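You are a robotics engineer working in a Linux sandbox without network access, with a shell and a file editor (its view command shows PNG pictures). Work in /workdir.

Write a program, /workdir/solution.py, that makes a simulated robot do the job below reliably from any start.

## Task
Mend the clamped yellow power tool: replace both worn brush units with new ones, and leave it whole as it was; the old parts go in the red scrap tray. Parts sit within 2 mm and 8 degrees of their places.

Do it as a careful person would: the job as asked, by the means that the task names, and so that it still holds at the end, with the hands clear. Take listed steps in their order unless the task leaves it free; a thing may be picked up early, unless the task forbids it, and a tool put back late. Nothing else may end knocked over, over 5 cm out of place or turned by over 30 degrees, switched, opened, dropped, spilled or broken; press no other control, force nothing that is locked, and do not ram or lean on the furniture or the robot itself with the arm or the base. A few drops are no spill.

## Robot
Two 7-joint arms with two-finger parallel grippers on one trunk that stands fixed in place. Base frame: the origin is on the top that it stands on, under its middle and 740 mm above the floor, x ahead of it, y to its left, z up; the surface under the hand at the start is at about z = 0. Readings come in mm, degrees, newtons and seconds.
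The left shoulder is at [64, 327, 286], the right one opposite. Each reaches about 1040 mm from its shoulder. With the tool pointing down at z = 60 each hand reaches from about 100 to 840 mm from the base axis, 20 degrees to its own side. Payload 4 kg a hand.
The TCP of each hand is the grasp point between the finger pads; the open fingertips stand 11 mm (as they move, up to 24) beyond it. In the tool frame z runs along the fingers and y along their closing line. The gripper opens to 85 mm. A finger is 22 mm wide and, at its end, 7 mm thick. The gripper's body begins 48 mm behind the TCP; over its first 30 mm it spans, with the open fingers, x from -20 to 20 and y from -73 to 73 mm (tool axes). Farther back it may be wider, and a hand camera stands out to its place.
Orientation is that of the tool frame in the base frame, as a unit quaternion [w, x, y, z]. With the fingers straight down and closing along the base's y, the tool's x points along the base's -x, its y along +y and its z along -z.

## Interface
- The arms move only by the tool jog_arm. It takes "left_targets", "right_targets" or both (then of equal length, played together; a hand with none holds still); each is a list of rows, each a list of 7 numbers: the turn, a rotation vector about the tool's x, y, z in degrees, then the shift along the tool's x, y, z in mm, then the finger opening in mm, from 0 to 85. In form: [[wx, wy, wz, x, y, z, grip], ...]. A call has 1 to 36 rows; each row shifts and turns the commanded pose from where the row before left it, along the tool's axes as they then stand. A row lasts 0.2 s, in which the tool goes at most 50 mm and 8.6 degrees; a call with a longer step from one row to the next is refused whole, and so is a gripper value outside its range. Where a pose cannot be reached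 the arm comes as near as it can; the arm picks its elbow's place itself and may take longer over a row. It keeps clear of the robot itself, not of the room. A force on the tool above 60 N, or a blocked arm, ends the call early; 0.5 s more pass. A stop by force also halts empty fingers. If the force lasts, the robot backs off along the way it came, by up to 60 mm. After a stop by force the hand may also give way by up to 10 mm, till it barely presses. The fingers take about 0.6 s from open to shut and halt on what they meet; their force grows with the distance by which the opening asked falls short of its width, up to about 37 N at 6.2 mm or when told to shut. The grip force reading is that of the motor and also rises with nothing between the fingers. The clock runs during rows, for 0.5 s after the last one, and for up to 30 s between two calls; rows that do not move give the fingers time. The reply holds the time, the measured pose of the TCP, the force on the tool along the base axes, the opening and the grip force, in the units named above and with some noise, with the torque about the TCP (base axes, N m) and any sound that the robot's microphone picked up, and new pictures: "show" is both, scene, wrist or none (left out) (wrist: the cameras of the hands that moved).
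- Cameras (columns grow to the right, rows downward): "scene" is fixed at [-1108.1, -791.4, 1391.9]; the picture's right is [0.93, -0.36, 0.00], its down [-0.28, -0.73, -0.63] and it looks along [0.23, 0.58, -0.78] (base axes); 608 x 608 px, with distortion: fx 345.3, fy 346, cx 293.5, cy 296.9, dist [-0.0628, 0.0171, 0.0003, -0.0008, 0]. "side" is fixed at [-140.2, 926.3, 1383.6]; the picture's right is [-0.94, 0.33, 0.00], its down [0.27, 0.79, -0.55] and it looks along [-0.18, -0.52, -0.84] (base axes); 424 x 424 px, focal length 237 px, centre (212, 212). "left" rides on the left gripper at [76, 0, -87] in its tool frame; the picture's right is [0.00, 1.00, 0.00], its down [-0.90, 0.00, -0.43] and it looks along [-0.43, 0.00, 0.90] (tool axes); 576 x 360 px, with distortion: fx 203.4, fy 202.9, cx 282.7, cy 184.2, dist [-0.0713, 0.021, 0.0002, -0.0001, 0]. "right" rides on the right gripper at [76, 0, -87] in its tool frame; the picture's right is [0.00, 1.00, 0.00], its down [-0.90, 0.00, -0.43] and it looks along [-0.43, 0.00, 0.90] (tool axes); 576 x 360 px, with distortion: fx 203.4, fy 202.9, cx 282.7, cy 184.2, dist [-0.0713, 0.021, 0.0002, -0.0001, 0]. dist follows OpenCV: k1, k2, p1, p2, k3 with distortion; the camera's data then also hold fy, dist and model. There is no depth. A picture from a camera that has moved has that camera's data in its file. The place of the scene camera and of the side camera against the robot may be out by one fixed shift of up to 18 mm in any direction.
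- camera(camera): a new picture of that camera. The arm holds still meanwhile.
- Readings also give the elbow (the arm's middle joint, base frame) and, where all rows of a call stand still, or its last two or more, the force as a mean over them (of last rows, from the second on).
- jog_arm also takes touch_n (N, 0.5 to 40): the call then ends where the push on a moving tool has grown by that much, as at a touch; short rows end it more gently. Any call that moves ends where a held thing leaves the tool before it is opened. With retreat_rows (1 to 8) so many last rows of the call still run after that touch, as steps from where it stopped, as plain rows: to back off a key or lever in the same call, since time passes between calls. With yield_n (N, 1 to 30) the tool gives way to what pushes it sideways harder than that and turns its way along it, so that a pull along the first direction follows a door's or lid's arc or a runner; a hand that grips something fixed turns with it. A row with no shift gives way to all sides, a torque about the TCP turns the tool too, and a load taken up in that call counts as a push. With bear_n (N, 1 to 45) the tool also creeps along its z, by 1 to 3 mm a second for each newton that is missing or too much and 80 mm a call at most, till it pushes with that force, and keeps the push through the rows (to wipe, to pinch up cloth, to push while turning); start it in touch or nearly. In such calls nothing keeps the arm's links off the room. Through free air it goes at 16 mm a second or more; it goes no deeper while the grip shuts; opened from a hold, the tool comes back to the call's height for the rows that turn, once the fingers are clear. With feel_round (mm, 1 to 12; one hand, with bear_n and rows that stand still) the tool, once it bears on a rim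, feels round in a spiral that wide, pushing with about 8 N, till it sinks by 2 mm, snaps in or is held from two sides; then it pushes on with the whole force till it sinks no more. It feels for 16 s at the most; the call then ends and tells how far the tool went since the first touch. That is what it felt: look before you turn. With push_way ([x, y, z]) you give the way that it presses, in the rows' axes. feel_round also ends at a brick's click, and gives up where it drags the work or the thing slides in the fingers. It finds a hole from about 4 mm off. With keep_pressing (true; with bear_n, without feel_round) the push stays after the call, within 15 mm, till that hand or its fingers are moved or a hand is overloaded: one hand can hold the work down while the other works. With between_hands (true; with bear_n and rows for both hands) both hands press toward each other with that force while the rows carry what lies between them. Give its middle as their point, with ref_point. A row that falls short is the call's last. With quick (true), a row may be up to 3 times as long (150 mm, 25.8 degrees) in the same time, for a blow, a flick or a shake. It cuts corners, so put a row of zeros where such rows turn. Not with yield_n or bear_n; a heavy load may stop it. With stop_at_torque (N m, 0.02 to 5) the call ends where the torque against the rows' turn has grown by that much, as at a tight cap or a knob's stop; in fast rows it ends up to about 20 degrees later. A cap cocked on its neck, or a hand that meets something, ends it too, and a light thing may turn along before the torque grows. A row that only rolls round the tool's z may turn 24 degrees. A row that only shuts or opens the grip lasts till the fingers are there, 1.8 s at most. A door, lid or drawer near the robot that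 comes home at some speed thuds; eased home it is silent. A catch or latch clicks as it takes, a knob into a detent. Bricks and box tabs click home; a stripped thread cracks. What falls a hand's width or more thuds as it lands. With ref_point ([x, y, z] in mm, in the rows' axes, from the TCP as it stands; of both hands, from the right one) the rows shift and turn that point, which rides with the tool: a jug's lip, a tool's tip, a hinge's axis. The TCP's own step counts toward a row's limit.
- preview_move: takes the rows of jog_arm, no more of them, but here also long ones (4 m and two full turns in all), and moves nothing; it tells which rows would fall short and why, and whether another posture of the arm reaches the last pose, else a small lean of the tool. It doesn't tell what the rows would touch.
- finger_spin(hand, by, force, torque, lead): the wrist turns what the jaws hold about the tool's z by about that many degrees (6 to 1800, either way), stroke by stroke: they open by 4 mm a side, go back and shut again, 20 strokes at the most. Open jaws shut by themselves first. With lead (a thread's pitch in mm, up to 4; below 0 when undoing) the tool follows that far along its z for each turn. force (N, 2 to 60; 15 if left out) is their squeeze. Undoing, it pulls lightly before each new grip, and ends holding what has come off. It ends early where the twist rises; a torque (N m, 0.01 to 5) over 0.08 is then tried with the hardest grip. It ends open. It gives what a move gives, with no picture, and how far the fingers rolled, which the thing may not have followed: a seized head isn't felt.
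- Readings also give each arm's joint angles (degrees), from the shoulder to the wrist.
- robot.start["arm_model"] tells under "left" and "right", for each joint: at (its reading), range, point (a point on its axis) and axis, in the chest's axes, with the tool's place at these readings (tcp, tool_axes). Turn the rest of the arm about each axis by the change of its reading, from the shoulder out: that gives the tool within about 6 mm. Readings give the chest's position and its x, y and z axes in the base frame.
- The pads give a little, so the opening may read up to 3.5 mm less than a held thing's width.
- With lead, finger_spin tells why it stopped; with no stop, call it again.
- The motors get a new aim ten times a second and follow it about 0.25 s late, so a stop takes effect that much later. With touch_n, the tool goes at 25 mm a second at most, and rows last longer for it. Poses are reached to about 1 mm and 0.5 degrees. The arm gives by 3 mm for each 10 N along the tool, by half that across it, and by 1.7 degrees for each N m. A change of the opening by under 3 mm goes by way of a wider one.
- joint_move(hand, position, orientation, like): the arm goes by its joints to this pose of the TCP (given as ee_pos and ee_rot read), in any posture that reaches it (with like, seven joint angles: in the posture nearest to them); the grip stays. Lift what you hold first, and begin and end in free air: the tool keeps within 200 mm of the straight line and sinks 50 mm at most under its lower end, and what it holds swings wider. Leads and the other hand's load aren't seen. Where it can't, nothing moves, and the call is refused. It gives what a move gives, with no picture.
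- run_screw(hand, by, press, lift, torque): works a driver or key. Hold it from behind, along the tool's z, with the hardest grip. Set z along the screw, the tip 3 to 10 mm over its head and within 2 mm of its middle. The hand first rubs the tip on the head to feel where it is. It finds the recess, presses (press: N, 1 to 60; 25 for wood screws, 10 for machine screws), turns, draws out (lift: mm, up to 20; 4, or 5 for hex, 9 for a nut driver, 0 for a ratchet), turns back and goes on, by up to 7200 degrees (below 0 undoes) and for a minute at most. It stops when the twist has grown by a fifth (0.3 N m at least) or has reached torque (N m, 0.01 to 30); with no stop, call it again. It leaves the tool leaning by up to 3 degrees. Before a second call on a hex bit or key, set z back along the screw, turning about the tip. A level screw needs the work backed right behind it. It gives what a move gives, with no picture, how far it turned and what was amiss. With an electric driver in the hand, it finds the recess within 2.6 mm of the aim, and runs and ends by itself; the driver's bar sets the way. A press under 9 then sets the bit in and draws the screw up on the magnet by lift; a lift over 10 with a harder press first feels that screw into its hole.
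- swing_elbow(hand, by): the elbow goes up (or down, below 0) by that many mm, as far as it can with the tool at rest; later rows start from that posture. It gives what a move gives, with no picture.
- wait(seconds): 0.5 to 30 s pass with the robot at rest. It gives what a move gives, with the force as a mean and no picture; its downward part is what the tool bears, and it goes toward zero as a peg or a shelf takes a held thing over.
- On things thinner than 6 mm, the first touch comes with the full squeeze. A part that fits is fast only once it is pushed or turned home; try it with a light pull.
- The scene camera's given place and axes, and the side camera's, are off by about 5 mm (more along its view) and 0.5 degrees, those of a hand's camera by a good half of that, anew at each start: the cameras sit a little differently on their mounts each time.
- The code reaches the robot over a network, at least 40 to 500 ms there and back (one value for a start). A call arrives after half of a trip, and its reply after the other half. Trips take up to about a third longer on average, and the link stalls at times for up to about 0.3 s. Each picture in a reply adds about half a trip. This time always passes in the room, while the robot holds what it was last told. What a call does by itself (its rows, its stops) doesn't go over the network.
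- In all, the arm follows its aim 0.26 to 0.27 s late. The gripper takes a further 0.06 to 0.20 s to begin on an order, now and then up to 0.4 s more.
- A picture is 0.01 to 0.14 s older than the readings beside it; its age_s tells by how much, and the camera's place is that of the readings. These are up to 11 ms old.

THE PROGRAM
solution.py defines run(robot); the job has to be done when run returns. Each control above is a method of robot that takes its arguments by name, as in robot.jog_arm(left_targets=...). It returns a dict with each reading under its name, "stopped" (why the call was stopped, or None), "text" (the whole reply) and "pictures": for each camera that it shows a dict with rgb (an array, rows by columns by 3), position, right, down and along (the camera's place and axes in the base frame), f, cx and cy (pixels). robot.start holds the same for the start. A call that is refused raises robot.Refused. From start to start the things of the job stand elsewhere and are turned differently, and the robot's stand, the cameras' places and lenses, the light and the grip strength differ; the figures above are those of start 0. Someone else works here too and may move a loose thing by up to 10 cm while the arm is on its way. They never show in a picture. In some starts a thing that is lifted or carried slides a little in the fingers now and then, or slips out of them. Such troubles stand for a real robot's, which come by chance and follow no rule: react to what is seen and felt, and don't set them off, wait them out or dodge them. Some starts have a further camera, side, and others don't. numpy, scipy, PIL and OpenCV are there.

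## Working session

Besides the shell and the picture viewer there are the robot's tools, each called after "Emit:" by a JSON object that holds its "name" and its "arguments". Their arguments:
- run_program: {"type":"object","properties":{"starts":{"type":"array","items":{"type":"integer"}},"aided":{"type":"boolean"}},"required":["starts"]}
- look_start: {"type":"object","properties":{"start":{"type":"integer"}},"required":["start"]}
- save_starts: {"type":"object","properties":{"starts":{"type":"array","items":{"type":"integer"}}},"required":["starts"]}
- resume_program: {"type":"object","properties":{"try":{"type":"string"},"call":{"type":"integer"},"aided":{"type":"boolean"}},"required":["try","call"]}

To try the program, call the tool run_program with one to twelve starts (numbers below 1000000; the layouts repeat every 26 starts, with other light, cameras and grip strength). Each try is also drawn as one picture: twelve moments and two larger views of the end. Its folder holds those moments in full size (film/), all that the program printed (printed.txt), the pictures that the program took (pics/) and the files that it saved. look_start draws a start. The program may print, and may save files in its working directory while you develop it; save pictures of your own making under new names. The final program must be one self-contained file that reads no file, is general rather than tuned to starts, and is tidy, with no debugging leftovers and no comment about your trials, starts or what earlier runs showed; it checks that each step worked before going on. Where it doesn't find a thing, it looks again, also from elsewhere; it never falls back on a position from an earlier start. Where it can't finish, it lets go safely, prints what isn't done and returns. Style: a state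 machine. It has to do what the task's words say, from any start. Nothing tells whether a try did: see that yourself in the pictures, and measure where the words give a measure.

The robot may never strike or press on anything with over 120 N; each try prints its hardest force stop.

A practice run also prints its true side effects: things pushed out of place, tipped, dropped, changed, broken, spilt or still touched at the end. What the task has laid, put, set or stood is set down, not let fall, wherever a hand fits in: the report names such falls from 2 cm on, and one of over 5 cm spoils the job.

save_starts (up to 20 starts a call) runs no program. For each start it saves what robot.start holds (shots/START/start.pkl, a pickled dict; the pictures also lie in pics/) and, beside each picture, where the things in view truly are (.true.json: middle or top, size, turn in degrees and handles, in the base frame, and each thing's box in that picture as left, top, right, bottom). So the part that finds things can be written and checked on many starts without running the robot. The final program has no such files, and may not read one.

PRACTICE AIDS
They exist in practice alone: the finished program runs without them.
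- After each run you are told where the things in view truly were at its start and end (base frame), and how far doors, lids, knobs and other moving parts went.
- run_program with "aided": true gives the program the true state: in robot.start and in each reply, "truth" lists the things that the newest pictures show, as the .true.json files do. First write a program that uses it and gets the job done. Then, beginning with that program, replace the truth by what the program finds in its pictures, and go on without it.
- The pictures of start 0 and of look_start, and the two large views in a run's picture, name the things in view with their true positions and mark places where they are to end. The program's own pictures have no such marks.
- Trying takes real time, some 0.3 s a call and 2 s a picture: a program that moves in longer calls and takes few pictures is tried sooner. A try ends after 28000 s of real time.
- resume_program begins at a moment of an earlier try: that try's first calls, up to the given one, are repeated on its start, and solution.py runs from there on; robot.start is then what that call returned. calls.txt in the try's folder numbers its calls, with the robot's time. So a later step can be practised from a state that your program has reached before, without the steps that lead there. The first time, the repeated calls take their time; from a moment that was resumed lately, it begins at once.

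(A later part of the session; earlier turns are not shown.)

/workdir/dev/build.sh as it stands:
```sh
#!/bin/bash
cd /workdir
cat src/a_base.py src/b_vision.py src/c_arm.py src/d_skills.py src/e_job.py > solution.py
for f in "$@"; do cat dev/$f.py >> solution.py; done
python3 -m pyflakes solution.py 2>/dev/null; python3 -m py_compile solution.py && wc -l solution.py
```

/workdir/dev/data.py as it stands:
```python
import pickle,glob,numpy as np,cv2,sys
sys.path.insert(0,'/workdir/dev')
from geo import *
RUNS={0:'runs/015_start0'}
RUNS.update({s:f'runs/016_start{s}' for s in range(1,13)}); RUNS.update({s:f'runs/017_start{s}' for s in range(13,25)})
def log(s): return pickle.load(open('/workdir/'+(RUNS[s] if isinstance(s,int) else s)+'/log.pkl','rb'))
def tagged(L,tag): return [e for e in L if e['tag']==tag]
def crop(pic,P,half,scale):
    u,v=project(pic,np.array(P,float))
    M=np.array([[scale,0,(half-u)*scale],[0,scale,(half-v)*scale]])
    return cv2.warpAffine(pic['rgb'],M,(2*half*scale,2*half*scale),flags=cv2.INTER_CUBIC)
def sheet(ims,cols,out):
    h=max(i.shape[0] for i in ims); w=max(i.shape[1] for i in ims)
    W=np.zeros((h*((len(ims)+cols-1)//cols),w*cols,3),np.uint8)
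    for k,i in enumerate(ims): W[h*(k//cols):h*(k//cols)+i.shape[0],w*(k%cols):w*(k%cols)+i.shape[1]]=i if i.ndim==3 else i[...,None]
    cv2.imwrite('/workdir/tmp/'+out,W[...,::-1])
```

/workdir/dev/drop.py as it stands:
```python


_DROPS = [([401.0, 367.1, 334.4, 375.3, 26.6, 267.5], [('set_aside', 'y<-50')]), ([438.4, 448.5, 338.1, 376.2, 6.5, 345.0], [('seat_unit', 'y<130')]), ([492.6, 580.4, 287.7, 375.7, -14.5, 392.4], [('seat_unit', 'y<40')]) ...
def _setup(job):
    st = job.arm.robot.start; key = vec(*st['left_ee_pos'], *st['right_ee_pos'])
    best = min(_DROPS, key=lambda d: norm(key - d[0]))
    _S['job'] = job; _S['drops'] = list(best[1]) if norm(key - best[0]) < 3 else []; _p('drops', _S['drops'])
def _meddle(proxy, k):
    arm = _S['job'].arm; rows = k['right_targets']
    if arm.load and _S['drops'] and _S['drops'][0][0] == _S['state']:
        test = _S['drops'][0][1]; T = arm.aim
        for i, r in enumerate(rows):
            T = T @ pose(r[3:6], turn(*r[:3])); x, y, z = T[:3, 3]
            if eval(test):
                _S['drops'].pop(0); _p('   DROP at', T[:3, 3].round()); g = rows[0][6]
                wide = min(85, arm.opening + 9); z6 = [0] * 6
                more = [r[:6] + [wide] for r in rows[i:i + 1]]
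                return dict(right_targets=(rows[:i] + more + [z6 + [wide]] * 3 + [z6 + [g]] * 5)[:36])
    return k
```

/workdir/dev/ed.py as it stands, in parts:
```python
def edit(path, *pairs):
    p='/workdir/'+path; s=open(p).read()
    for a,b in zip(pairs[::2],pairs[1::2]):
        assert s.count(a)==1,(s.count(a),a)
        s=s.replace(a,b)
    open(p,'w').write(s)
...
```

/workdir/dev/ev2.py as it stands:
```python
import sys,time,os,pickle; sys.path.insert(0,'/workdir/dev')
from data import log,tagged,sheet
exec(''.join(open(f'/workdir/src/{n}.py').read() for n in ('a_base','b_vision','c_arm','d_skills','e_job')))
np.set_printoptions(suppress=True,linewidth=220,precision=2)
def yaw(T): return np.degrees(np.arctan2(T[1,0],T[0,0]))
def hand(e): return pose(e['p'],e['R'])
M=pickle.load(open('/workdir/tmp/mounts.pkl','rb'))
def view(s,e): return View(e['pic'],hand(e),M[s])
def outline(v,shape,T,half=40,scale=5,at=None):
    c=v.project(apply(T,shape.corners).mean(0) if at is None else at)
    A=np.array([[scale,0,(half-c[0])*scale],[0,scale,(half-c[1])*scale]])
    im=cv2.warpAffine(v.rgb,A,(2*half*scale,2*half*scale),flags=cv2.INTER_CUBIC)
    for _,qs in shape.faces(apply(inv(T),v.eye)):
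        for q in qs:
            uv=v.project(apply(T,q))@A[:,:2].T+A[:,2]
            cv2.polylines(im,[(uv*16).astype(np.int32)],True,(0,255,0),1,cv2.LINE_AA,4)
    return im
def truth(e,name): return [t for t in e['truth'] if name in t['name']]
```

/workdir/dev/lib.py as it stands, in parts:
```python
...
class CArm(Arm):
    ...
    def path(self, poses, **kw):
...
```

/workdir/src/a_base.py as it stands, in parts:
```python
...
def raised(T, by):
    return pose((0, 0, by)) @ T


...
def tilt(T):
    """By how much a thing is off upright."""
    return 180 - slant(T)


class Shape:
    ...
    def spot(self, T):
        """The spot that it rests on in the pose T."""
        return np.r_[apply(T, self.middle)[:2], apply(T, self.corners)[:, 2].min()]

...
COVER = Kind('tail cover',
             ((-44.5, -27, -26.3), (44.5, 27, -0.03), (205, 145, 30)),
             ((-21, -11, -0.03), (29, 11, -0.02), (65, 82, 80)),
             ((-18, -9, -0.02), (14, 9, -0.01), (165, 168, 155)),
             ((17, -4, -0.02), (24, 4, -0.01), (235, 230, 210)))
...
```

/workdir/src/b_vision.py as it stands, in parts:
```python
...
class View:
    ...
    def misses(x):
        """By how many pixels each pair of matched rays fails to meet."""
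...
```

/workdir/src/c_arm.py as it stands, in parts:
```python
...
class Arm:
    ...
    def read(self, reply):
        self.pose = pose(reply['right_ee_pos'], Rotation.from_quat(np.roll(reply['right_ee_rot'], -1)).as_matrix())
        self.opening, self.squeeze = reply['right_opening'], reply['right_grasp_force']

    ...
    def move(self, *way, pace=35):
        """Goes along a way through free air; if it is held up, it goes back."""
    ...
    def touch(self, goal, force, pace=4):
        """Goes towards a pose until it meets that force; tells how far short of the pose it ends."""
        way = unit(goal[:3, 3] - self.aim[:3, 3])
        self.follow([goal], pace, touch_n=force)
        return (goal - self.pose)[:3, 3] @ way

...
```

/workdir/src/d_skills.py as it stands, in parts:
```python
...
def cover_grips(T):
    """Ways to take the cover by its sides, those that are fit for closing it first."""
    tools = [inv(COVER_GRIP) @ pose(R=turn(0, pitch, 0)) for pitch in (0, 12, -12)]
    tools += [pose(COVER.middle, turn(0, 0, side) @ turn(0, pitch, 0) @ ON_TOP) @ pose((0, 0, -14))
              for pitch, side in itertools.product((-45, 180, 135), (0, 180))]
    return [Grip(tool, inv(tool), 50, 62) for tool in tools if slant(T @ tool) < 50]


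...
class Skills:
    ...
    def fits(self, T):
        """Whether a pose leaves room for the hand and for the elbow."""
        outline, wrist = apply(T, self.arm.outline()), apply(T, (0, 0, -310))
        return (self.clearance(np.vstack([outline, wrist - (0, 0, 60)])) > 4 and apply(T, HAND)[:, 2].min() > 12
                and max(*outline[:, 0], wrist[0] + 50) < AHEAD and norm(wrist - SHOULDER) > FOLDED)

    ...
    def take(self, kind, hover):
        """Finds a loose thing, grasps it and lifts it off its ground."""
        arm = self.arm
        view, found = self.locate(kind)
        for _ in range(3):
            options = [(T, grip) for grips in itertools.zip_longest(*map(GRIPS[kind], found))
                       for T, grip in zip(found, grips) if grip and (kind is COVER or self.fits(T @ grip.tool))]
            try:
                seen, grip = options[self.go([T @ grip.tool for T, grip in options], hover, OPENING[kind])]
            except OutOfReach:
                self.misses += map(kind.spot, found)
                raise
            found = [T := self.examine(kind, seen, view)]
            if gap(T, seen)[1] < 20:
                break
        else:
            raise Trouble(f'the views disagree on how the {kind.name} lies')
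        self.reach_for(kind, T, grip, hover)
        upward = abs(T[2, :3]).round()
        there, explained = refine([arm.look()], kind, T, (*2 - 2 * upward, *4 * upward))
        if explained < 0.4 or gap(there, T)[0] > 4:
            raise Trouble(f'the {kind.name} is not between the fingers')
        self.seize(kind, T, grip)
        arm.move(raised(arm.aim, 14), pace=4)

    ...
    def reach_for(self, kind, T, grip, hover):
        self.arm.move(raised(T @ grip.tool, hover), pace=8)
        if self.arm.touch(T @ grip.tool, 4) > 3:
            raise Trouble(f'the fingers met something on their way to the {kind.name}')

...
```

```bash
cd /workdir; n=$(grep -n DROP runs/028_start8/log.txt | cut -d: -f1); sed -n "$n,+130p" runs/028_start8/log.txt | cut -c1-230
```

```text
   DROP at [166.  34. 170.]
   #127 t229 n16  [166.2  33.5 169.2] yaw -176.7 z[-0.  0. -1.] f [0.0, 0.1, 0.3] open 6.1 0.0  heard: thud
== check_pockets cover=parked ['empty', 'empty'] scrapped=2 real 346 tail[[318,-348]] new [[163,33],[23,174]] scra[[32,-212]]
   #129 t233 n16  [150.5 -29.1 169.8] yaw 89.8 z[ 0. -0. -1.] f [0.6, -0.4, -0.4] open 6.1 0.1  
   #130 t234 n5 {'touch_n': 8} [150.7 -28.8 151.8] yaw 90.0 z[ 0. -0. -1.] f [1.6, 0.2, 0.5] open 6.1 0.1  
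   look 20 | new  [317.0, -92.0, 7.0] y-89.0 t90 | tail [316.0, -348.0, 12.0] y-179.0 t0 | red  [31.0, -210.0, 11.0] y-93.0 t0
      content empty
      content empty
== fetch_unit cover=parked ['empty', 'empty'] scrapped=2 real 355 tail[[318,-348]] new [[163,33],[23,174]] scra[[32,-212]]
   #133 t239 n16  [230.7  33.3 150.9] yaw 179.9 z[-0.37  0.   -0.93] f [-0.8, 0.4, 0.2] open 6.1 0.0  
   #134 t243 n17 {'touch_n': 8} [230.7  33.9  74.6] yaw 179.9 z[-0.37  0.   -0.93] f [-1.1, 0.3, -0.6] open 6.1 0.1  
   look 21 | tail [316.0, -348.0, 12.0] y-179.0 t0 | worn [53.0, -217.0, 17.0] y-93.0 t0 | red  [31.0, -210.0, 11.0] y-93.0 t0
      match new brush unit 
      match new brush unit 
   #137 t251 n9  [230.9  34.  220.3] yaw 179.9 z[-0.37  0.   -0.93] f [-0.1, -0.5, -0.1] open 6.1 0.0  
   #138 t253 n7  [199.   33.  220.1] yaw 179.9 z[-0.  0. -1.] f [0.8, -0.3, 0.7] open 6.1 0.0  
   look 22 | new  [20.0, 176.0, 17.0] y-63.0 t0 | new  [317.0, -92.0, 7.0] y-89.0 t90 | tail [316.0, -348.0, 12.0] y-179.0 t0 | worn [53.0, -217.0, 17.0] y-93.0 t0 | worn [23.0, -220.0, 17.0] y86.0 t0 | red  [31.0, -210.0, 11.0] y
      scan new brush unit 0.67 [109.  96.] | 0.63 [ 280. -306.] | 0.56 [180. 116.] | 0.54 [177.  33.] | 0.53 [130. 113.] | 0.52 [119. 171.]
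      suggested new brush unit [ 279. -307.]
   #141 t263 n15  [ 314.  -307.3  220.2] yaw 179.8 z[-0.  0. -1.] f [-0.2, -0.5, 0.2] open 6.1 0.1  
   #142 t269 n27 {'touch_n': 8} [ 313.5 -306.8   95. ] yaw 179.9 z[-0.01 -0.   -1.  ] f [-0.1, 0.0, 0.4] open 6.1 0.0  
   look 23 | new  [317.0, -92.0, 7.0] y-89.0 t90 | tail [316.0, -348.0, 12.0] y-179.0 t0 | red  [31.0, -210.0, 11.0] y-93.0 t0
      match new brush unit 
      match new brush unit 0.52 [ 281.6 -327.5    8.7] yaw -90.0 z[-0. -1.  0.]
   #145 t277 n6  [ 313.8 -307.1  152.8] yaw 179.8 z[-0.  0. -1.] f [0.4, -0.1, 0.1] open 6.1 0.0  
   #146 t282 n21  [ 57.2 173.9 152.3] yaw 179.9 z[ 0.  0. -1.] f [-0.2, 0.0, 0.0] open 6.1 0.1  
   #147 t285 n13 {'touch_n': 8} [ 57.5 173.8  95. ] yaw 179.9 z[ 0.  0. -1.] f [0.6, -0.6, -0.4] open 6.1 0.1  
   look 24 | new  [20.0, 176.0, 17.0] y-63.0 t0 | tail [316.0, -348.0, 12.0] y-179.0 t0 | red  [31.0, -210.0, 11.0] y-93.0 t0
      match new brush unit 0.84 [ 22.2 177.4  24.5] yaw -150.0 z[0. 0. 1.]
   #150 t292 n3  [ 57.6 174.   95.3] yaw 179.9 z[ 0.  0. -1.] f [-0.3, 0.1, 0.0] open 31.8 0.0  
   #151 t294 n8  [ 23.9 178.6  94.9] yaw -150.2 z[ 0. -0. -1.] f [0.1, 0.4, 0.2] open 31.8 0.0  
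   #152 t297 n9 {'touch_n': 8} [ 24.4 178.4  61.2] yaw -149.8 z[ 0. -0. -1.] f [-0.7, -0.6, -0.1] open 31.8 0.0  
   look 25 | new  [20.0, 176.0, 17.0] y-63.0 t0 | tail [316.0, -348.0, 12.0] y-179.0 t0 | red  [31.0, -210.0, 11.0] y-93.0 t0
      match new brush unit 0.84 [ 23.7 178.3  24.5] yaw -150.0 z[0. 0. 1.]
      fit 2v [ 21.5 177.   29. ] yaw -152.7 z[0. 0. 1.] q 0.85 moved [ 2.6 -0.   4.5]
   #154 t301 n3  [ 23.7 178.1  64.6] yaw -152.6 z[ 0. -0. -1.] f [-0.2, -0.2, 0.7] open 31.8 0.0  
   #155 t303 n6 {'touch_n': 4} [ 23.8 177.8  45.2] yaw -152.6 z[ 0. -0. -1.] f [0.0, 0.4, 0.4] open 31.8 0.2  
   look 26 | new  [20.0, 176.0, 17.0] y-63.0 t0 | tail [316.0, -348.0, 12.0] y-179.0 t0 | red  [31.0, -210.0, 11.0] y-93.0 t0
      fit 1v [ 21.4 176.9  29. ] yaw -153.3 z[0. 0. 1.] q 0.82 moved [0.1 0.1 0. ]
   #157 t305 n3  [ 23.9 177.9  45.5] yaw -152.6 z[ 0. -0. -1.] f [0.1, 0.9, 0.5] open 16.1 34.7  
   #158 t306 n2  [ 23.8 178.   45.5] yaw -152.6 z[ 0. -0. -1.] f [-0.8, -0.6, -0.1] open 16.1 34.3  
   #159 t307 n5  [ 23.5 178.   60.1] yaw -152.6 z[ 0. -0. -1.] f [-0.8, 0.0, -0.1] open 16.1 34.5  
== seat_unit cover=parked ['empty', 'empty'] scrapped=2 real 460 tail[[318,-348]] scra[[32,-212]]
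   #161 t310 n8  [ 24.6 177.7 170.9] yaw -152.6 z[ 0. -0. -1.] f [0.2, 0.9, 0.1] open 16.1 35.1  
   #162 t313 n11  [172.   16.9 170.1] yaw -180.0 z[-0.  0. -1.] f [0.5, 1.4, -0.1] open 16.1 34.4  
   #163 t316 n12 {'touch_n': 8} [171.9  16.7 118.8] yaw 179.9 z[-0.  0. -1.] f [-0.5, -0.2, 0.5] open 16.1 34.2  
   look 27 | new  [168.0, 17.0, 90.0] y-91.0 t0 | tail [316.0, -348.0, 12.0] y-179.0 t0 | worn [53.0, -217.0, 17.0] y-93.0 t0 | red  [31.0, -210.0, 11.0] y-93.0 t0
      fit 1v [169.4  16.7 102.7] yaw 179.9 z[ 0.   -0.01  1.  ] q 0.83 moved [-0.  0.  0.]
   #165 t318 n5  [171.2  16.8 101.8] yaw 179.9 z[-0.  0. -1.] f [-0.3, -0.4, 0.3] open 16.1 34.5  
   #166 t321 n10 {'touch_n': 6} [171.7  16.9  87.3] yaw 180.0 z[ 0.  0. -1.] f [-0.8, -0.8, 6.4] open 16.1 35.0  
   #167 t322 n6 {'touch_n': 10} [171.6  16.8  87.3] yaw 180.0 z[ 0.  0. -1.] f [0.0, -0.9, 0.9] open 16.1 34.5 stopped in row 6 (right hand): the force 
   #168 t324 n3  [171.6  16.9  87.3] yaw -179.5 z[-0.  0. -1.] f [-0.8, 0.4, 0.0] open 28.1 0.1  
   #169 t326 n4  [171.7  16.9 102.6] yaw -179.5 z[-0.  0. -1.] f [1.0, -0.1, -0.1] open 28.1 0.0  
== press_unit cover=parked ['loose', 'empty'] scrapped=2 real 487 tail[[318,-348]] scra[[32,-212]]
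   #171 t327 n5  [171.3  16.8 126.2] yaw -179.7 z[-0.  0. -1.] f [0.0, -0.1, 1.0] open 28.1 0.1  
   #172 t329 n3  [171.3  16.9 126.2] yaw -179.5 z[-0.  0. -1.] f [-0.6, 0.2, -0.1] open 0.0 29.8  
   #173 t331 n6 {'touch_n': 8} [172.1  16.6 104.9] yaw -179.5 z[-0.  0. -1.] f [-0.2, 0.2, -0.4] open 0.0 31.0  
   #174 t334 n10 {'touch_n': 12} [172.3  17.   94.7] yaw -179.8 z[-0. -0. -1.] f [-1.4, -0.8, 10.2] open 0.0 27.7  
   #175 t335 n4  [172.1  17.2 102.4] yaw -179.8 z[-0. -0. -1.] f [0.0, 1.1, 1.1] open 0.0 30.7  
      proud -0.65
== check_pockets cover=parked ['new', 'empty'] scrapped=2 real 498 tail[[318,-348]] scra[[32,-212]]
   #177 t337 n6  [172.2  17.5 150.1] yaw -179.8 z[-0. -0. -1.] f [-0.5, 0.5, -0.4] open 0.0 30.2  
   #178 t341 n16  [150.9 -29.5 150.4] yaw 89.8 z[ 0.  0. -1.] f [0.3, -0.1, -0.6] open 0.0 30.4  
   look 28 | new  [168.0, 17.0, 59.0] y-90.0 t0 | new  [317.0, -92.0, 7.0] y-89.0 t90 | tail [316.0, -348.0, 12.0] y-179.0 t0 | red  [31.0, -210.0, 11.0] y-93.0 t0
      content new
      content empty
== fetch_unit cover=parked ['new', 'empty'] scrapped=2 real 504 tail[[318,-348]] scra[[32,-212]]
   #181 t344 n10  [151.5 -28.9 329.7] yaw 89.8 z[ 0.  0. -1.] f [0.4, 0.1, 0.1] open 0.0 30.4  
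   #182 t346 n3  [151.6 -28.8 329.5] yaw 89.8 z[-0. -0. -1.] f [-0.5, 0.3, -0.3] open 85.2 0.1  
   #183 t350 n16  [229.5  19.8 330.8] yaw 179.7 z[ 0. -0. -1.] f [1.1, -0.6, 0.8] open 85.2 0.0  
   look 29 | new  [168.0, 17.0, 59.0] y-90.0 t0 | new  [317.0, -92.0, 7.0] y-89.0 t90 | tail [316.0, -348.0, 12.0] y-179.0 t0 | worn [53.0, -217.0, 17.0] y-93.0 t0 | worn [23.0, -220.0, 17.0] y86.0 t0 | red  [31.0, -210.0, 11.0] y
   #186 t353 n7  [229.8 -59.6 330.1] yaw -179.8 z[ 0.01 -0.   -1.  ] f [0.2, 0.5, 0.7] open 85.2 0.0  
   look 30 | new  [168.0, 17.0, 59.0] y-90.0 t0 | new  [317.0, -92.0, 7.0] y-89.0 t90 | tail [316.0, -348.0, 12.0] y-179.0 t0 | worn [53.0, -217.0, 17.0] y-93.0 t0 | worn [23.0, -220.0, 17.0] y86.0 t0 | red  [31.0, -210.0, 11.0] y
      scan new brush unit 0.65 [107.  94.] | 0.64 [ 279. -311.] | 0.63 [133. -33.] | 0.61 [177. -36.] | 0.58 [195.  95.] | 0.58 [ 343. -312.]
      changes new brush unit [  53. -223.] [ 330. -369.] [315. -94.] [433. 202.] [490. 283.] [ 507. -280.] [ 507. -168.]
      scan new brush unit 0.68 [173.  29.] | 0.65 [455. 258.] | 0.62 [133. -25.] | 0.60 [ 279. -315.] | 0.57 [173. 128.] | 0.57 [179. -25.]
      changes new brush unit [  53. -222.] [315. -93.]
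      suggested new brush unit [317. -93.]
   #189 t368 n16  [ 317.1 -127.7  330.3] yaw 90.1 z[-0.  0. -1.] f [0.0, -0.3, -0.2] open 85.2 0.0  
   #190 t376 n36 {'touch_n': 8} [ 317.1 -127.5  154.4] yaw 90.1 z[-0.  0. -1.] f [-0.2, 1.0, -1.0] open 85.2 0.1  
   #191 t380 n13 {'touch_n': 8} [ 317.3 -128.1   95.4] yaw 90.1 z[-0.  0. -1.] f [0.0, 0.4, -0.3] open 85.2 0.1  
   look 31 | new  [317.0, -92.0, 7.0] y-89.0 t90 | tail [316.0, -348.0, 12.0] y-179.0 t0 | worn [53.0, -217.0, 17.0] y-93.0 t0 | worn [23.0, -220.0, 17.0] y86.0 t0 | red  [31.0, -210.0, 11.0] y-93.0 t0
      match new brush unit 0.89 [328.7 -92.9   6. ] yaw 180.0 z[ 1. -0.  0.]
   #194 t385 n4  [ 317.6 -127.5  111.1] yaw 90.1 z[-0.  0. -1.] f [0.7, -0.5, 0.4] open 85.2 0.1  
   #195 t387 n3  [ 317.7 -127.4  111. ] yaw 90.1 z[-0.  0. -1.] f [-0.3, -0.3, 0.3] open 31.7 0.0  
   #196 t390 n16  [315.2 -92.8 110.4] yaw -179.9 z[-0.  0. -1.] f [0.0, -0.6, -0.1] open 31.7 0.0  
   #197 t394 n14 {'touch_n': 8} [314.2 -93.6  50.2] yaw -179.9 z[-0.  0. -1.] f [-0.4, -1.2, 0.2] open 31.7 0.0  
   look 32 | new  [317.0, -92.0, 7.0] y-89.0 t90 | tail [316.0, -348.0, 12.0] y-179.0 t0 | red  [31.0, -210.0, 11.0] y-93.0 t0
      match new brush unit 0.75 [328.7 -92.9   6. ] yaw 180.0 z[ 1. -0.  0.]
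      fit 2v [328.8 -92.4   6. ] yaw 180.0 z[1.   0.01 0.  ] q 0.89 moved [-0.  -0.5  0.1]
   #199 t399 n6 {'touch_n': 4} [315.4 -92.2  30.1] yaw -179.4 z[-0.  0. -1.] f [-0.5, 0.4, 0.2] open 31.7 0.1  
   look 33 | new  [317.0, -92.0, 7.0] y-89.0 t90 | tail [316.0, -348.0, 12.0] y-179.0 t0 | red  [31.0, -210.0, 11.0] y-93.0 t0
      fit 1v [326.4 -92.1   6. ] yaw 180.0 z[1.   0.01 0.  ] q 0.75 moved [ 0.  -0.3 -2.3]
   #201 t401 n3  [315.3 -92.1  30.2] yaw -179.4 z[-0.  0. -1.] f [-0.1, -0.4, 0.0] open 15.9 38.2  
   #202 t402 n2  [315.3 -92.1  30.2] yaw -179.4 z[-0.  0. -1.] f [-0.4, 0.3, -0.6] open 15.9 37.5  
   #203 t404 n5  [314.8 -92.4  44.2] yaw -179.4 z[-0.  0. -1.] f [-0.6, -0.4, -1.0] open 15.9 37.9  
== set_aside cover=parked ['new', 'empty'] scrapped=2 real 576 tail[[318,-348]] scra[[32,-212]]
      previews refused 1 right hand would fall short: row 15, 16, 17, 18, 19 (row 15: joint 6, 7 at its end (1 is at the shoulder); short by 8.0 mm and 2.0 degrees; another posture of t
   #206 t406 n8  [314.7 -92.4 157.9] yaw -179.5 z[-0. -0. -1.] f [0.3, -0.1, 0.2] open 15.9 38.1  
   #207 t414 n36  [ 436.4 -371.7  158.3] yaw -87.9 z[-0. -0. -1.] f [0.7, -0.6, 0.4] open 15.9 37.8  
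   #208 t416 n3  [ 438.4 -373.6  158.1] yaw -89.8 z[-0. -0. -1.] f [0.4, 0.2, -0.1] open 15.9 37.9  
   #209 t421 n23 {'touch_n': 8} [ 438.1 -373.6   51.6] yaw -89.8 z[-0. -0. -1.] f [0.8, 0.3, 0.2] open 15.9 37.8  
   #210 t423 n16 {'touch_n': 3} [ 438.3 -373.4   32.4] yaw -89.8 z[-0. -0. -1.] f [-0.3, 0.0, 1.5] open 15.9 38.0 stopped in row 9 (right hand): the force 
   #211 t425 n3  [ 438.4 -373.4   32.4] yaw -89.8 z[-0. -0. -1.] f [0.4, -0.5, 0.2] open 32.2 0.0  
   #212 t427 n6  [ 437.7 -373.4   61.9] yaw -89.8 z[-0. -0. -1.] f [0.3, -0.6, 0.2] open 32.2 0.1  
== take_again cover=parked ['new', 'empty'] scrapped=2 real 605 tail[[318,-348]] new [[438,-372]] scra[[32,-212]]
   #214 t429 n6  [ 437.6 -373.4  110. ] yaw -89.8 z[-0. -0. -1.] f [-0.5, -0.5, -0.3] open 32.2 0.1  
   #215 t430 n3  [ 437.5 -373.5  109.7] yaw -89.8 z[-0. -0. -1.] f [0.0, -0.1, -0.5] open 32.2 0.1  
   #216 t433 n10  [ 431.7 -351.2  109.7] yaw -90.2 z[ 0.18 -0.7  -0.7 ] f [-0.5, 0.0, -0.5] open 32.2 0.1  
   #217 t436 n14 {'touch_n': 8} [ 432.  -350.9   48.9] yaw -90.2 z[ 0.18 -0.7  -0.7 ] f [-0.7, 0.8, -0.3] open 32.2 0.0  
   #218 t438 n6 {'touch_n': 4} [ 431.5 -350.8   28.7] yaw -90.2 z[ 0.18 -0.7  -0.7 ] f [0.5, -0.7, 0.0] open 32.2 0.1  
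   #219 t440 n3  [ 431.5 -350.8   28.7] yaw -90.2 z[ 0.18 -0.7  -0.7 ] f [0.5, 0.3, 0.5] open 16.6 38.0  
   #220 t441 n2  [ 431.5 -350.8   28.7] yaw -90.2 z[ 0.18 -0.7  -0.7 ] f [0.4, -0.6, 0.0] open 16.6 37.5  
   #221 t443 n5  [ 431.5 -350.9   42.6] yaw -90.2 z[ 0.18 -0.7  -0.7 ] f [-0.4, -0.1, -0.2] open 16.6 37.7  
== set_aside cover=parked ['new', 'empty'] scrapped=2 real 623 tail[[318,-348]] scra[[32,-212]]
      previews refused 1 right hand would fall short: row 15, 16, 17, 18, 19 (row 15: joint 2, 6, 7 at its end (1 is at the shoulder); short by 2.0 mm and 3.0 degrees; another posture o
   #224 t445 n7  [ 431.9 -350.8  109.5] yaw -90.2 z[ 0.18 -0.7  -0.7 ] f [0.4, 0.0, 0.2] open 16.6 38.1  
   #225 t451 n27  [ 414.  -397.6  109.7] yaw 90.0 z[ 0.   -0.71 -0.71] f [0.1, -0.5, 0.0] open 16.6 37.8  
   #226 t454 n12 {'touch_n': 8} [ 413.8 -398.2   56.3] yaw 89.8 z[ 0.   -0.71 -0.71] f [0.3, 0.2, -1.0] open 16.6 38.5  
   #227 t457 n16 {'touch_n': 3} [ 414.1 -398.2   36.5] yaw 89.7 z[ 0.   -0.71 -0.71] f [0.2, -0.3, 0.6] open 16.6 37.9 stopped in row 9 (right hand): the force 
   #228 t459 n3  [ 414.1 -398.2   36.4] yaw 89.7 z[ 0.   -0.71 -0.71] f [-0.6, -1.3, 0.3] open 32.7 0.0  
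   #229 t461 n6  [ 413.9 -376.7   57.3] yaw 89.7 z[ 0.   -0.71 -0.71] f [-0.4, -0.1, 0.1] open 32.7 0.0  
== fetch_unit cover=parked ['new', 'empty'] scrapped=2 real 650 tail[[318,-348]] new [[414,-420]] scra[[32,-212]]
   #231 t463 n9  [ 414.9 -376.3  219.4] yaw 89.7 z[ 0.   -0.71 -0.71] f [-0.7, 0.6, -0.1] open 32.7 0.0  
   #232 t466 n10  [ 414.1 -454.4  220.6] yaw 90.2 z[-0.01 -0.   -1.  ] f [-0.6, 0.0, 0.4] open 32.7 0.2  
   look 34 | new  [416.0, -419.0, 13.0] y-173.0 t0 | tail [316.0, -348.0, 12.0] y-179.0 t0
      scan new brush unit 0.75 [ 416. -419.] | 0.58 [ 354. -375.] | 0.57 [ 285. -375.] | 0.54 [ 355. -321.] | 0.52 [ 320. -375.]
      suggested new brush unit [ 416. -418.]
   #235 t474 n6  [ 414.2 -454.3  253.9] yaw 90.2 z[-0.01 -0.   -1.  ] f [0.5, -0.8, -0.1] open 32.7 0.1  
   #236 t478 n16  [ 451.4 -418.2  253.5] yaw 179.7 z[-0.  0. -1.] f [0.6, 0.8, 0.4] open 32.7 0.1  
   #237 t485 n33 {'touch_n': 8} [ 450.5 -418.2   94.4] yaw 179.7 z[-0.  0. -1.] f [-0.1, 1.1, -0.6] open 32.7 0.1  
```

```bash
cd /workdir; n=$(grep -n DROP runs/028_start22/log.txt | cut -d: -f1); sed -n "$n,+50p" runs/028_start22/log.txt | cut -c1-230
```

```text
   DROP at [179. -55. 128.]
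   #46 t90 n10  [179.3 -55.5 128.4] yaw 75.0 z[-0.   -0.01 -1.  ] f [0.4, 0.3, -0.5] open 41.5 0.1  
== fetch_cover cover=astray ['worn', 'worn'] scrapped=0 real 149 tail[[179,-54],[179,-54]] new [[-4,198],[-6,153]] scra[[32,-209]]
   #48 t92 n5  [179.3 -55.3 150.9] yaw 75.0 z[-0.   -0.01 -1.  ] f [-0.4, 0.0, 0.3] open 41.5 0.0  
   #49 t96 n18  [214.2 -53.9 150.7] yaw 179.8 z[ 0. -0. -1.] f [0.3, 0.1, -0.2] open 41.5 0.1  
   look 10 | tail [336.0, -71.0, 14.0] y-116.0 t178 | worn [168.0, 17.0, 59.0] y-90.0 t0 | worn [134.0, 17.0, 59.0] y90.0 t0 | red  [31.0, -210.0, 11.0] y-93.0 t0
      match tail cover 
      match tail cover 
   #52 t99 n8  [214.1 -53.4 276.1] yaw 179.7 z[ 0. -0. -1.] f [0.0, 0.0, 0.4] open 41.5 0.1  
   look 11 | tail [336.0, -71.0, 14.0] y-116.0 t178 | worn [168.0, 17.0, 59.0] y-90.0 t0 | worn [134.0, 17.0, 59.0] y90.0 t0 | red  [31.0, -210.0, 11.0] y-93.0 t0
      scan tail cover 0.70 [337. -73.] | 0.50 [154. 180.]
      suggested tail cover [337. -73.]
   #55 t105 n16  [ 361.3 -132.1  275.9] yaw 88.0 z[-0.26  0.26 -0.93] f [0.0, 0.0, -0.1] open 41.5 0.1  
   #56 t113 n36 {'touch_n': 8} [ 361.  -131.7   97.9] yaw 88.0 z[-0.26  0.26 -0.93] f [0.0, -0.5, 0.3] open 41.5 0.0  
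   #57 t114 n5 {'touch_n': 8} [ 360.6 -132.1   78.6] yaw 88.0 z[-0.27  0.26 -0.93] f [0.5, -1.0, 0.1] open 41.5 0.1  
   look 12 | tail [336.0, -71.0, 14.0] y-116.0 t178 | worn [168.0, 17.0, 59.0] y-90.0 t0 | worn [134.0, 17.0, 59.0] y90.0 t0 | red  [31.0, -210.0, 11.0] y-93.0 t0
      match tail cover 0.71 [333.2 -73.5  -0. ] yaw 60.0 z[ 0. -0. -1.]
   #60 t118 n9  [ 360.5 -131.2  241.7] yaw 88.0 z[-0.27  0.27 -0.93] f [-0.1, 0.3, -0.6] open 41.5 0.1  
   #61 t120 n3  [ 360.5 -131.1  241.7] yaw 88.0 z[-0.27  0.27 -0.93] f [-0.3, 0.4, -0.5] open 72.7 0.0  
   #62 t125 n24  [333.7 -73.3 241.6] yaw -120.3 z[-0.  0. -1.] f [0.5, -0.4, 0.3] open 72.7 0.0  
   #63 t133 n36 {'touch_n': 8} [333.2 -73.   71. ] yaw -120.3 z[-0.  0. -1.] f [-0.2, 0.4, -0.2] open 72.7 0.2  
   look 13 | tail [336.0, -71.0, 14.0] y-116.0 t178 | red  [31.0, -210.0, 11.0] y-93.0 t0
      match tail cover 0.71 [333.2 -73.5  -0. ] yaw -110.0 z[-0.  0. -1.]
      fit 2v [333.4 -67.6 -25. ] yaw -116.4 z[-0.  0. -1.] q 0.09 moved [-5.6  1.8 25. ]
== fetch_cover cover=astray ['worn', 'worn'] scrapped=0 real 206 tail[[333,-74],[179,-54]] new [[-4,198],[-6,153]] scra[[32,-209]]
   #66 t139 n10  [333.2 -73.1 241.4] yaw -120.2 z[ 0. -0. -1.] f [0.8, -0.3, -0.4] open 72.7 0.0  
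   #67 t144 n24  [ 357.5 -132.2  241.5] yaw 88.1 z[-0.26  0.27 -0.93] f [-0.1, -0.6, 0.1] open 72.7 0.1  
   #68 t152 n34 {'touch_n': 8} [ 356.2 -132.1   78.8] yaw 87.7 z[-0.26  0.27 -0.93] f [-0.8, 0.6, 0.5] open 72.7 0.1  
   look 14 | tail [336.0, -71.0, 14.0] y-116.0 t178 | worn [168.0, 17.0, 59.0] y-90.0 t0 | worn [134.0, 17.0, 59.0] y90.0 t0 | red  [31.0, -210.0, 11.0] y-93.0 t0
      match tail cover 0.71 [333.2 -73.5  -0. ] yaw 60.0 z[ 0. -0. -1.]
   #71 t155 n9  [ 356.4 -132.2  230. ] yaw 87.7 z[-0.26  0.27 -0.93] f [0.4, 0.4, -0.7] open 72.7 0.1  
   #72 t161 n24  [332.2 -72.9 230.4] yaw -120.3 z[-0. -0. -1.] f [-0.3, 0.7, 0.6] open 72.7 0.1  
   #73 t168 n33 {'touch_n': 8} [332.7 -73.   71.2] yaw -120.3 z[-0. -0. -1.] f [0.4, 0.1, -0.3] open 72.7 0.1  
   look 15 | tail [336.0, -71.0, 14.0] y-116.0 t178 | red  [31.0, -210.0, 11.0] y-93.0 t0
      match tail cover 0.71 [337.2 -75.8  -0. ] yaw -120.0 z[-0.  0. -1.]
      fit 2v [338.9 -70.2 -25. ] yaw -115.5 z[-0.  0. -1.] q 0.47 moved [-5.7  1.3 25. ]
== fetch_cover cover=astray ['worn', 'worn'] scrapped=0 real 246 tail[[333,-74],[179,-54]] new [[-4,198],[-6,153]] scra[[32,-209]]
   #76 t173 n10  [333.2 -72.8 242.2] yaw -120.3 z[-0. -0. -1.] f [0.4, 0.3, -1.0] open 72.7 0.0  
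   #77 t178 n24  [ 356.9 -132.3  241.7] yaw 88.1 z[-0.27  0.27 -0.93] f [0.1, -0.4, 0.4] open 72.7 0.1  
   #78 t186 n34 {'touch_n': 8} [ 356.  -131.9   79.1] yaw 88.1 z[-0.27  0.27 -0.92] f [0.6, 0.5, -1.0] open 72.7 0.0  
   look 16 | tail [336.0, -71.0, 14.0] y-116.0 t178 | worn [168.0, 17.0, 59.0] y-90.0 t0 | worn [134.0, 17.0, 59.0] y90.0 t0 | red  [31.0, -210.0, 11.0] y-93.0 t0
      match tail cover 0.71 [333.2 -73.5  -0. ] yaw -120.0 z[-0.  0. -1.]
      match tail cover 0.71 [333.2 -73.5  -0. ] yaw -120.0 z[-0.  0. -1.]
   #81 t189 n9  [ 356.3 -130.9  227.9] yaw 88.1 z[-0.27  0.26 -0.93] f [0.8, -0.3, -0.4] open 72.7 0.1  
   #82 t192 n9  [333.2 -73.  228.4] yaw 60.1 z[ 0. -0. -1.] f [0.8, 0.4, 0.3] open 72.7 0.1  
   #83 t199 n33 {'touch_n': 8} [332.5 -73.2  72.4] yaw 60.1 z[-0. -0. -1.] f [-0.3, -0.1, 0.5] open 72.7 0.0  
   look 17 | tail [336.0, -71.0, 14.0] y-116.0 t178 | worn [168.0, 17.0, 59.0] y-90.0 t0 | red  [31.0, -210.0, 11.0] y-93.0 t0
      match tail cover 0.64 [332.  -85.3  -0. ] yaw 140.0 z[ 0.  0. -1.]
      fit 2v [316.1 -84.2  -7.3] yaw 149.0 z[ 0.  0. -1.] q 0.28 moved [12.8 -9.4  7.3]
== fetch_cover cover=astray ['worn', 'worn'] scrapped=0 real 283 tail[[333,-74],[179,-54]] new [[-4,198],[-6,153]] scra[[32,-209]]
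   #86 t205 n9  [332.5 -72.2 228.6] yaw 60.1 z[ 0. -0. -1.] f [-0.3, -0.2, -0.6] open 72.7 0.1  
```

```bash
cd /workdir; cat > /tmp/t14.py <<'E'
exec(open('/workdir/dev/ev2.py').read())
L=log('runs/028_start2'); M2=log('runs/028_start22')
ims=[L[23]['pic']['rgb'],L[24]['pic']['rgb'],M2[12]['pic']['rgb'],M2[13]['pic']['rgb']]
cv2.imwrite('/workdir/tmp/ud.png',np.vstack([np.hstack(ims[:2]),np.hstack(ims[2:])])[...,::-1])
E
python3 /tmp/t14.py
```

```text
(no output)
```

View /workdir/tmp/ud.png

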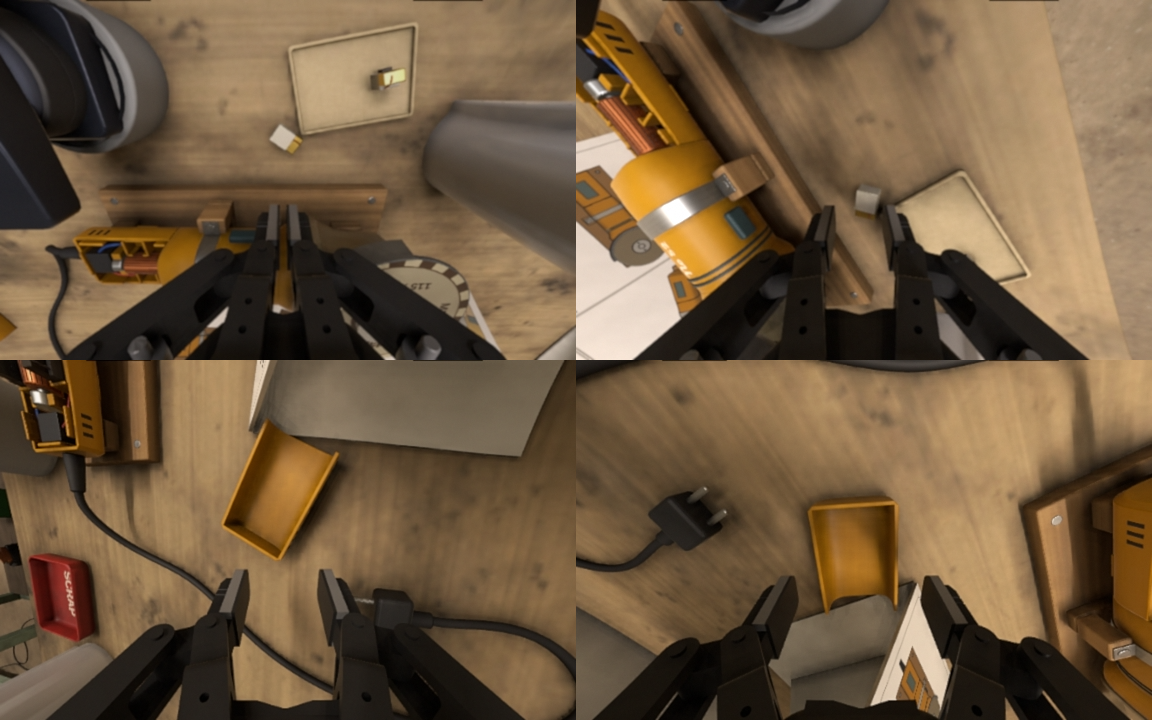

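```bash
cd /workdir; cat > /tmp/e1.py <<'E'
import sys; sys.path.insert(0,'/workdir/dev')
from ed import *
edit('src/d_skills.py',
"""        self.arm.move(raised(T @ grip.tool, hover), pace=8)
        if self.arm.touch(T @ grip.tool, 4) > 3:
            raise""",
"""        \"\"\"Brings the open fingers round a thing; one that lies over can be gripped above a low rim next to it.\"\"\"
        self.arm.move(raised(T @ grip.tool, hover), pace=8)
        if self.arm.touch(T @ grip.tool, 4) > (7 if tilt(T) > 45 else 3):
            self.misses.append(kind.spot(T))
            raise""",
"""                       for T, grip in zip(found, grips) if grip and (kind is COVER or self.fits(T @ grip.tool))]
""",
"""                       for T, grip in zip(found, grips) if grip]
            roomy = [(T, grip) for T, grip in options if self.fits(T @ grip.tool)]
            options = roomy + options if kind is COVER else roomy
""")
edit('src/c_arm.py', "itertools.product((-45, 180, 135), (0, 180))]", "itertools.product((0, -45, 180, 135), (0, 180))]")
E
python3 /tmp/e1.py; python3 dev/mkdrop.py "{22:[('set_aside','y<-50')], 2:[('seat_unit','y<130')], 25:[('close_cover','y>-70')]}"; dev/build.sh trace drop; grep -n "DROP\|drops" runs/024_start25/log.txt
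```

```text
1293 solution.py
1:drops [('close_cover', 'y>-30')]
246:   DROP at [164. -26. 128.]Traceback (most recent call last):
  File "/tmp/e1.py", line 18, in <module>
    edit('src/c_arm.py', "itertools.product((-45, 180, 135), (0, 180))]", "itertools.product((0, -45, 180, 135), (0, 180))]")
    ~~~~^^^^^^^^^^^^^^^^^^^^^^^^^^^^^^^^^^^^^^^^^^^^^^^^^^^^^^^^^^^^^^^^^^^^^^^^^^^^^^^^^^^^^^^^^^^^^^^^^^^^^^^^^^^^^^^^^^^^^
  File "/workdir/dev/ed.py", line 4, in edit
    assert s.count(a)==1,(s.count(a),a)
           ^^^^^^^^^^^^^
AssertionError: (0, 'itertools.product((-45, 180, 135), (0, 180))]')
```

```bash
cd /workdir; grep -n "product((-45" src/*.py; sed -i 's/itertools.product((-45, 180, 135), (0, 180))\]/itertools.product((0, -45, 180, 135), (0, 180))]/' src/*.py; grep -n "product((0, -45" src/*.py; grep -n "roomy\|7 if tilt" src/*.py;  python3 dev/mkdrop.py "{22:[('set_aside','y<-50')], 2:[('seat_unit','y<130')], 25:[('close_cover','y>-30')]}"; dev/build.sh trace drop
```

```text
src/d_skills.py:15:              for pitch, side in itertools.product((-45, 180, 135), (0, 180))]
src/d_skills.py:15:              for pitch, side in itertools.product((0, -45, 180, 135), (0, 180))]
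src/d_skills.py:241:            roomy = [(T, grip) for T, grip in options if self.fits(T @ grip.tool)]
src/d_skills.py:242:            options = roomy + options if kind is COVER else roomy
src/d_skills.py:272:        if self.arm.touch(T @ grip.tool, 4) > (7 if tilt(T) > 45 else 3):
1293 solution.py
```

Emit:
{"name": "run_program", "arguments": {"starts": [22,2,25], "aided": true}}

```text
start 22: the program ran to its end; ended at 965 s after 633 calls; force stops 0; side effects: none; picture: runs/029_start22/film.png
truly, at the start (base frame, mm): tail cover middle [151.0, 5.0, 68.0], turned -90.0 degrees; scrap tray top [31.0, -210.0, 4.0], turned -93.0 degrees; grinder leaflet middle [426.0, 178.0, 133.0], turned -97.0 degrees; loose mains plug middle [427.0, -160.0, 12.0], turned -90.0 degrees; black mains lead middle [377.0, -194.0, 8.0]
truly, at the end (base frame, mm): tail cover middle [294.0, -333.0, 12.0], turned -90.0 degrees; worn brush unit middle [168.0, 17.0, 59.0], turned -90.0 degrees; worn brush unit middle [134.0, 17.0, 59.0], turned 90.0 degrees; scrap tray top [31.0, -210.0, 4.0], turned -93.0 degrees; grinder leaflet middle [426.0, 179.0, 133.0], turned -97.0 degrees; black mains lead middle [377.0, -194.0, 8.0]; loose mains plug middle [427.0, -160.0, 12.0], turned -90.0 degrees; spares tray middle [-1.0, 176.0, 4.0], turned -88.0 degrees; red scrap tray middle [31.0, -210.0, 11.0], turned -93.0 degrees
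set_aside: the tail cover has left the fingers
Not done: 2 worn unit(s) not in the scrap tray; 2 new unit(s) not seated; the cover is not shut

start 2: the program ran to its end; ended at 1024 s after 526 calls; force stops 0; side effects: none; picture: runs/029_start2/film.png
truly, at the start (base frame, mm): tail cover middle [151.0, 5.0, 68.0], turned -90.0 degrees; scrap tray top [31.0, -210.0, 4.0], turned -93.0 degrees; grinder leaflet middle [343.0, 188.0, 133.0], turned -87.0 degrees; loose mains plug middle [427.0, -160.0, 12.0], turned -90.0 degrees; black mains lead middle [377.0, -194.0, 8.0]; stator middle [208.0, 645.0, 33.0], turned -90.0 degrees
truly, at the end (base frame, mm): new brush unit middle [389.0, -420.0, 13.0], turned 90.0 degrees; new brush unit middle [168.0, 17.0, 59.0], turned -90.0 degrees; tail cover middle [315.0, -323.0, 12.0], turned -180.0 degrees; worn brush unit middle [50.0, -217.0, 17.0], turned -93.0 degrees; worn brush unit middle [20.0, -215.0, 17.0], turned 90.0 degrees; scrap tray top [31.0, -210.0, 4.0], turned -93.0 degrees; grinder leaflet middle [343.0, 188.0, 133.0], turned -87.0 degrees; black mains lead middle [377.0, -194.0, 8.0]; loose mains plug middle [427.0, -160.0, 12.0], turned -90.0 degrees; stator middle [208.0, 645.0, 33.0], turned -90.0 degrees; spares tray middle [3.0, 206.0, 4.0], turned -80.0 degrees; red scrap tray middle [31.0, -210.0, 11.0], turned -93.0 degrees
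seat_unit: the new brush unit has left the fingers
fetch_unit: the hand met something on its way down
fetch_unit: no new brush unit is to be seen
fetch_unit: no new brush unit is to be seen
fetch_unit: no new brush unit is to be seen
Not done: 1 new unit(s) not seated; the cover is not shut

start 25: the program ran to its end; ended at 708 s after 373 calls; force stops 0; side effects: none; picture: runs/029_start25/film.png
truly, at the start (base frame, mm): tail cover middle [151.0, 5.0, 68.0], turned -90.0 degrees; scrap tray top [31.0, -210.0, 4.0], turned -93.0 degrees; grinder leaflet middle [428.0, 117.0, 133.0], turned -104.0 degrees; loose mains plug middle [427.0, -160.0, 12.0], turned -90.0 degrees; black mains lead middle [377.0, -194.0, 8.0]
truly, at the end (base frame, mm): new brush unit middle [133.0, 17.0, 59.0], turned 90.0 degrees; new brush unit middle [168.0, 17.0, 59.0], turned -90.0 degrees; tail cover middle [267.0, -2.0, 12.0], turned -98.0 degrees; worn brush unit middle [52.0, -219.0, 17.0], turned -93.0 degrees; worn brush unit middle [18.0, -213.0, 17.0], turned 86.0 degrees; scrap tray top [31.0, -210.0, 4.0], turned -93.0 degrees; grinder leaflet middle [431.0, 117.0, 133.0], turned -104.0 degrees; spares tray middle [8.0, 127.0, 4.0], turned -64.0 degrees; black mains lead middle [377.0, -194.0, 8.0]; loose mains plug middle [427.0, -160.0, 12.0], turned -90.0 degrees; red scrap tray middle [31.0, -210.0, 11.0], turned -93.0 degrees
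close_cover: the tail cover has left the fingers
fetch_cover: the fingers met something on their way to the tail cover
fetch_cover: the fingers met something on their way to the tail cover
fetch_cover: the fingers met something on their way to the tail cover
fetch_cover: no tail cover is to be seen
fetch_cover: no tail cover is to be seen
fetch_cover: the fingers met something on their way to the tail cover
Not done: the cover is not shut
```

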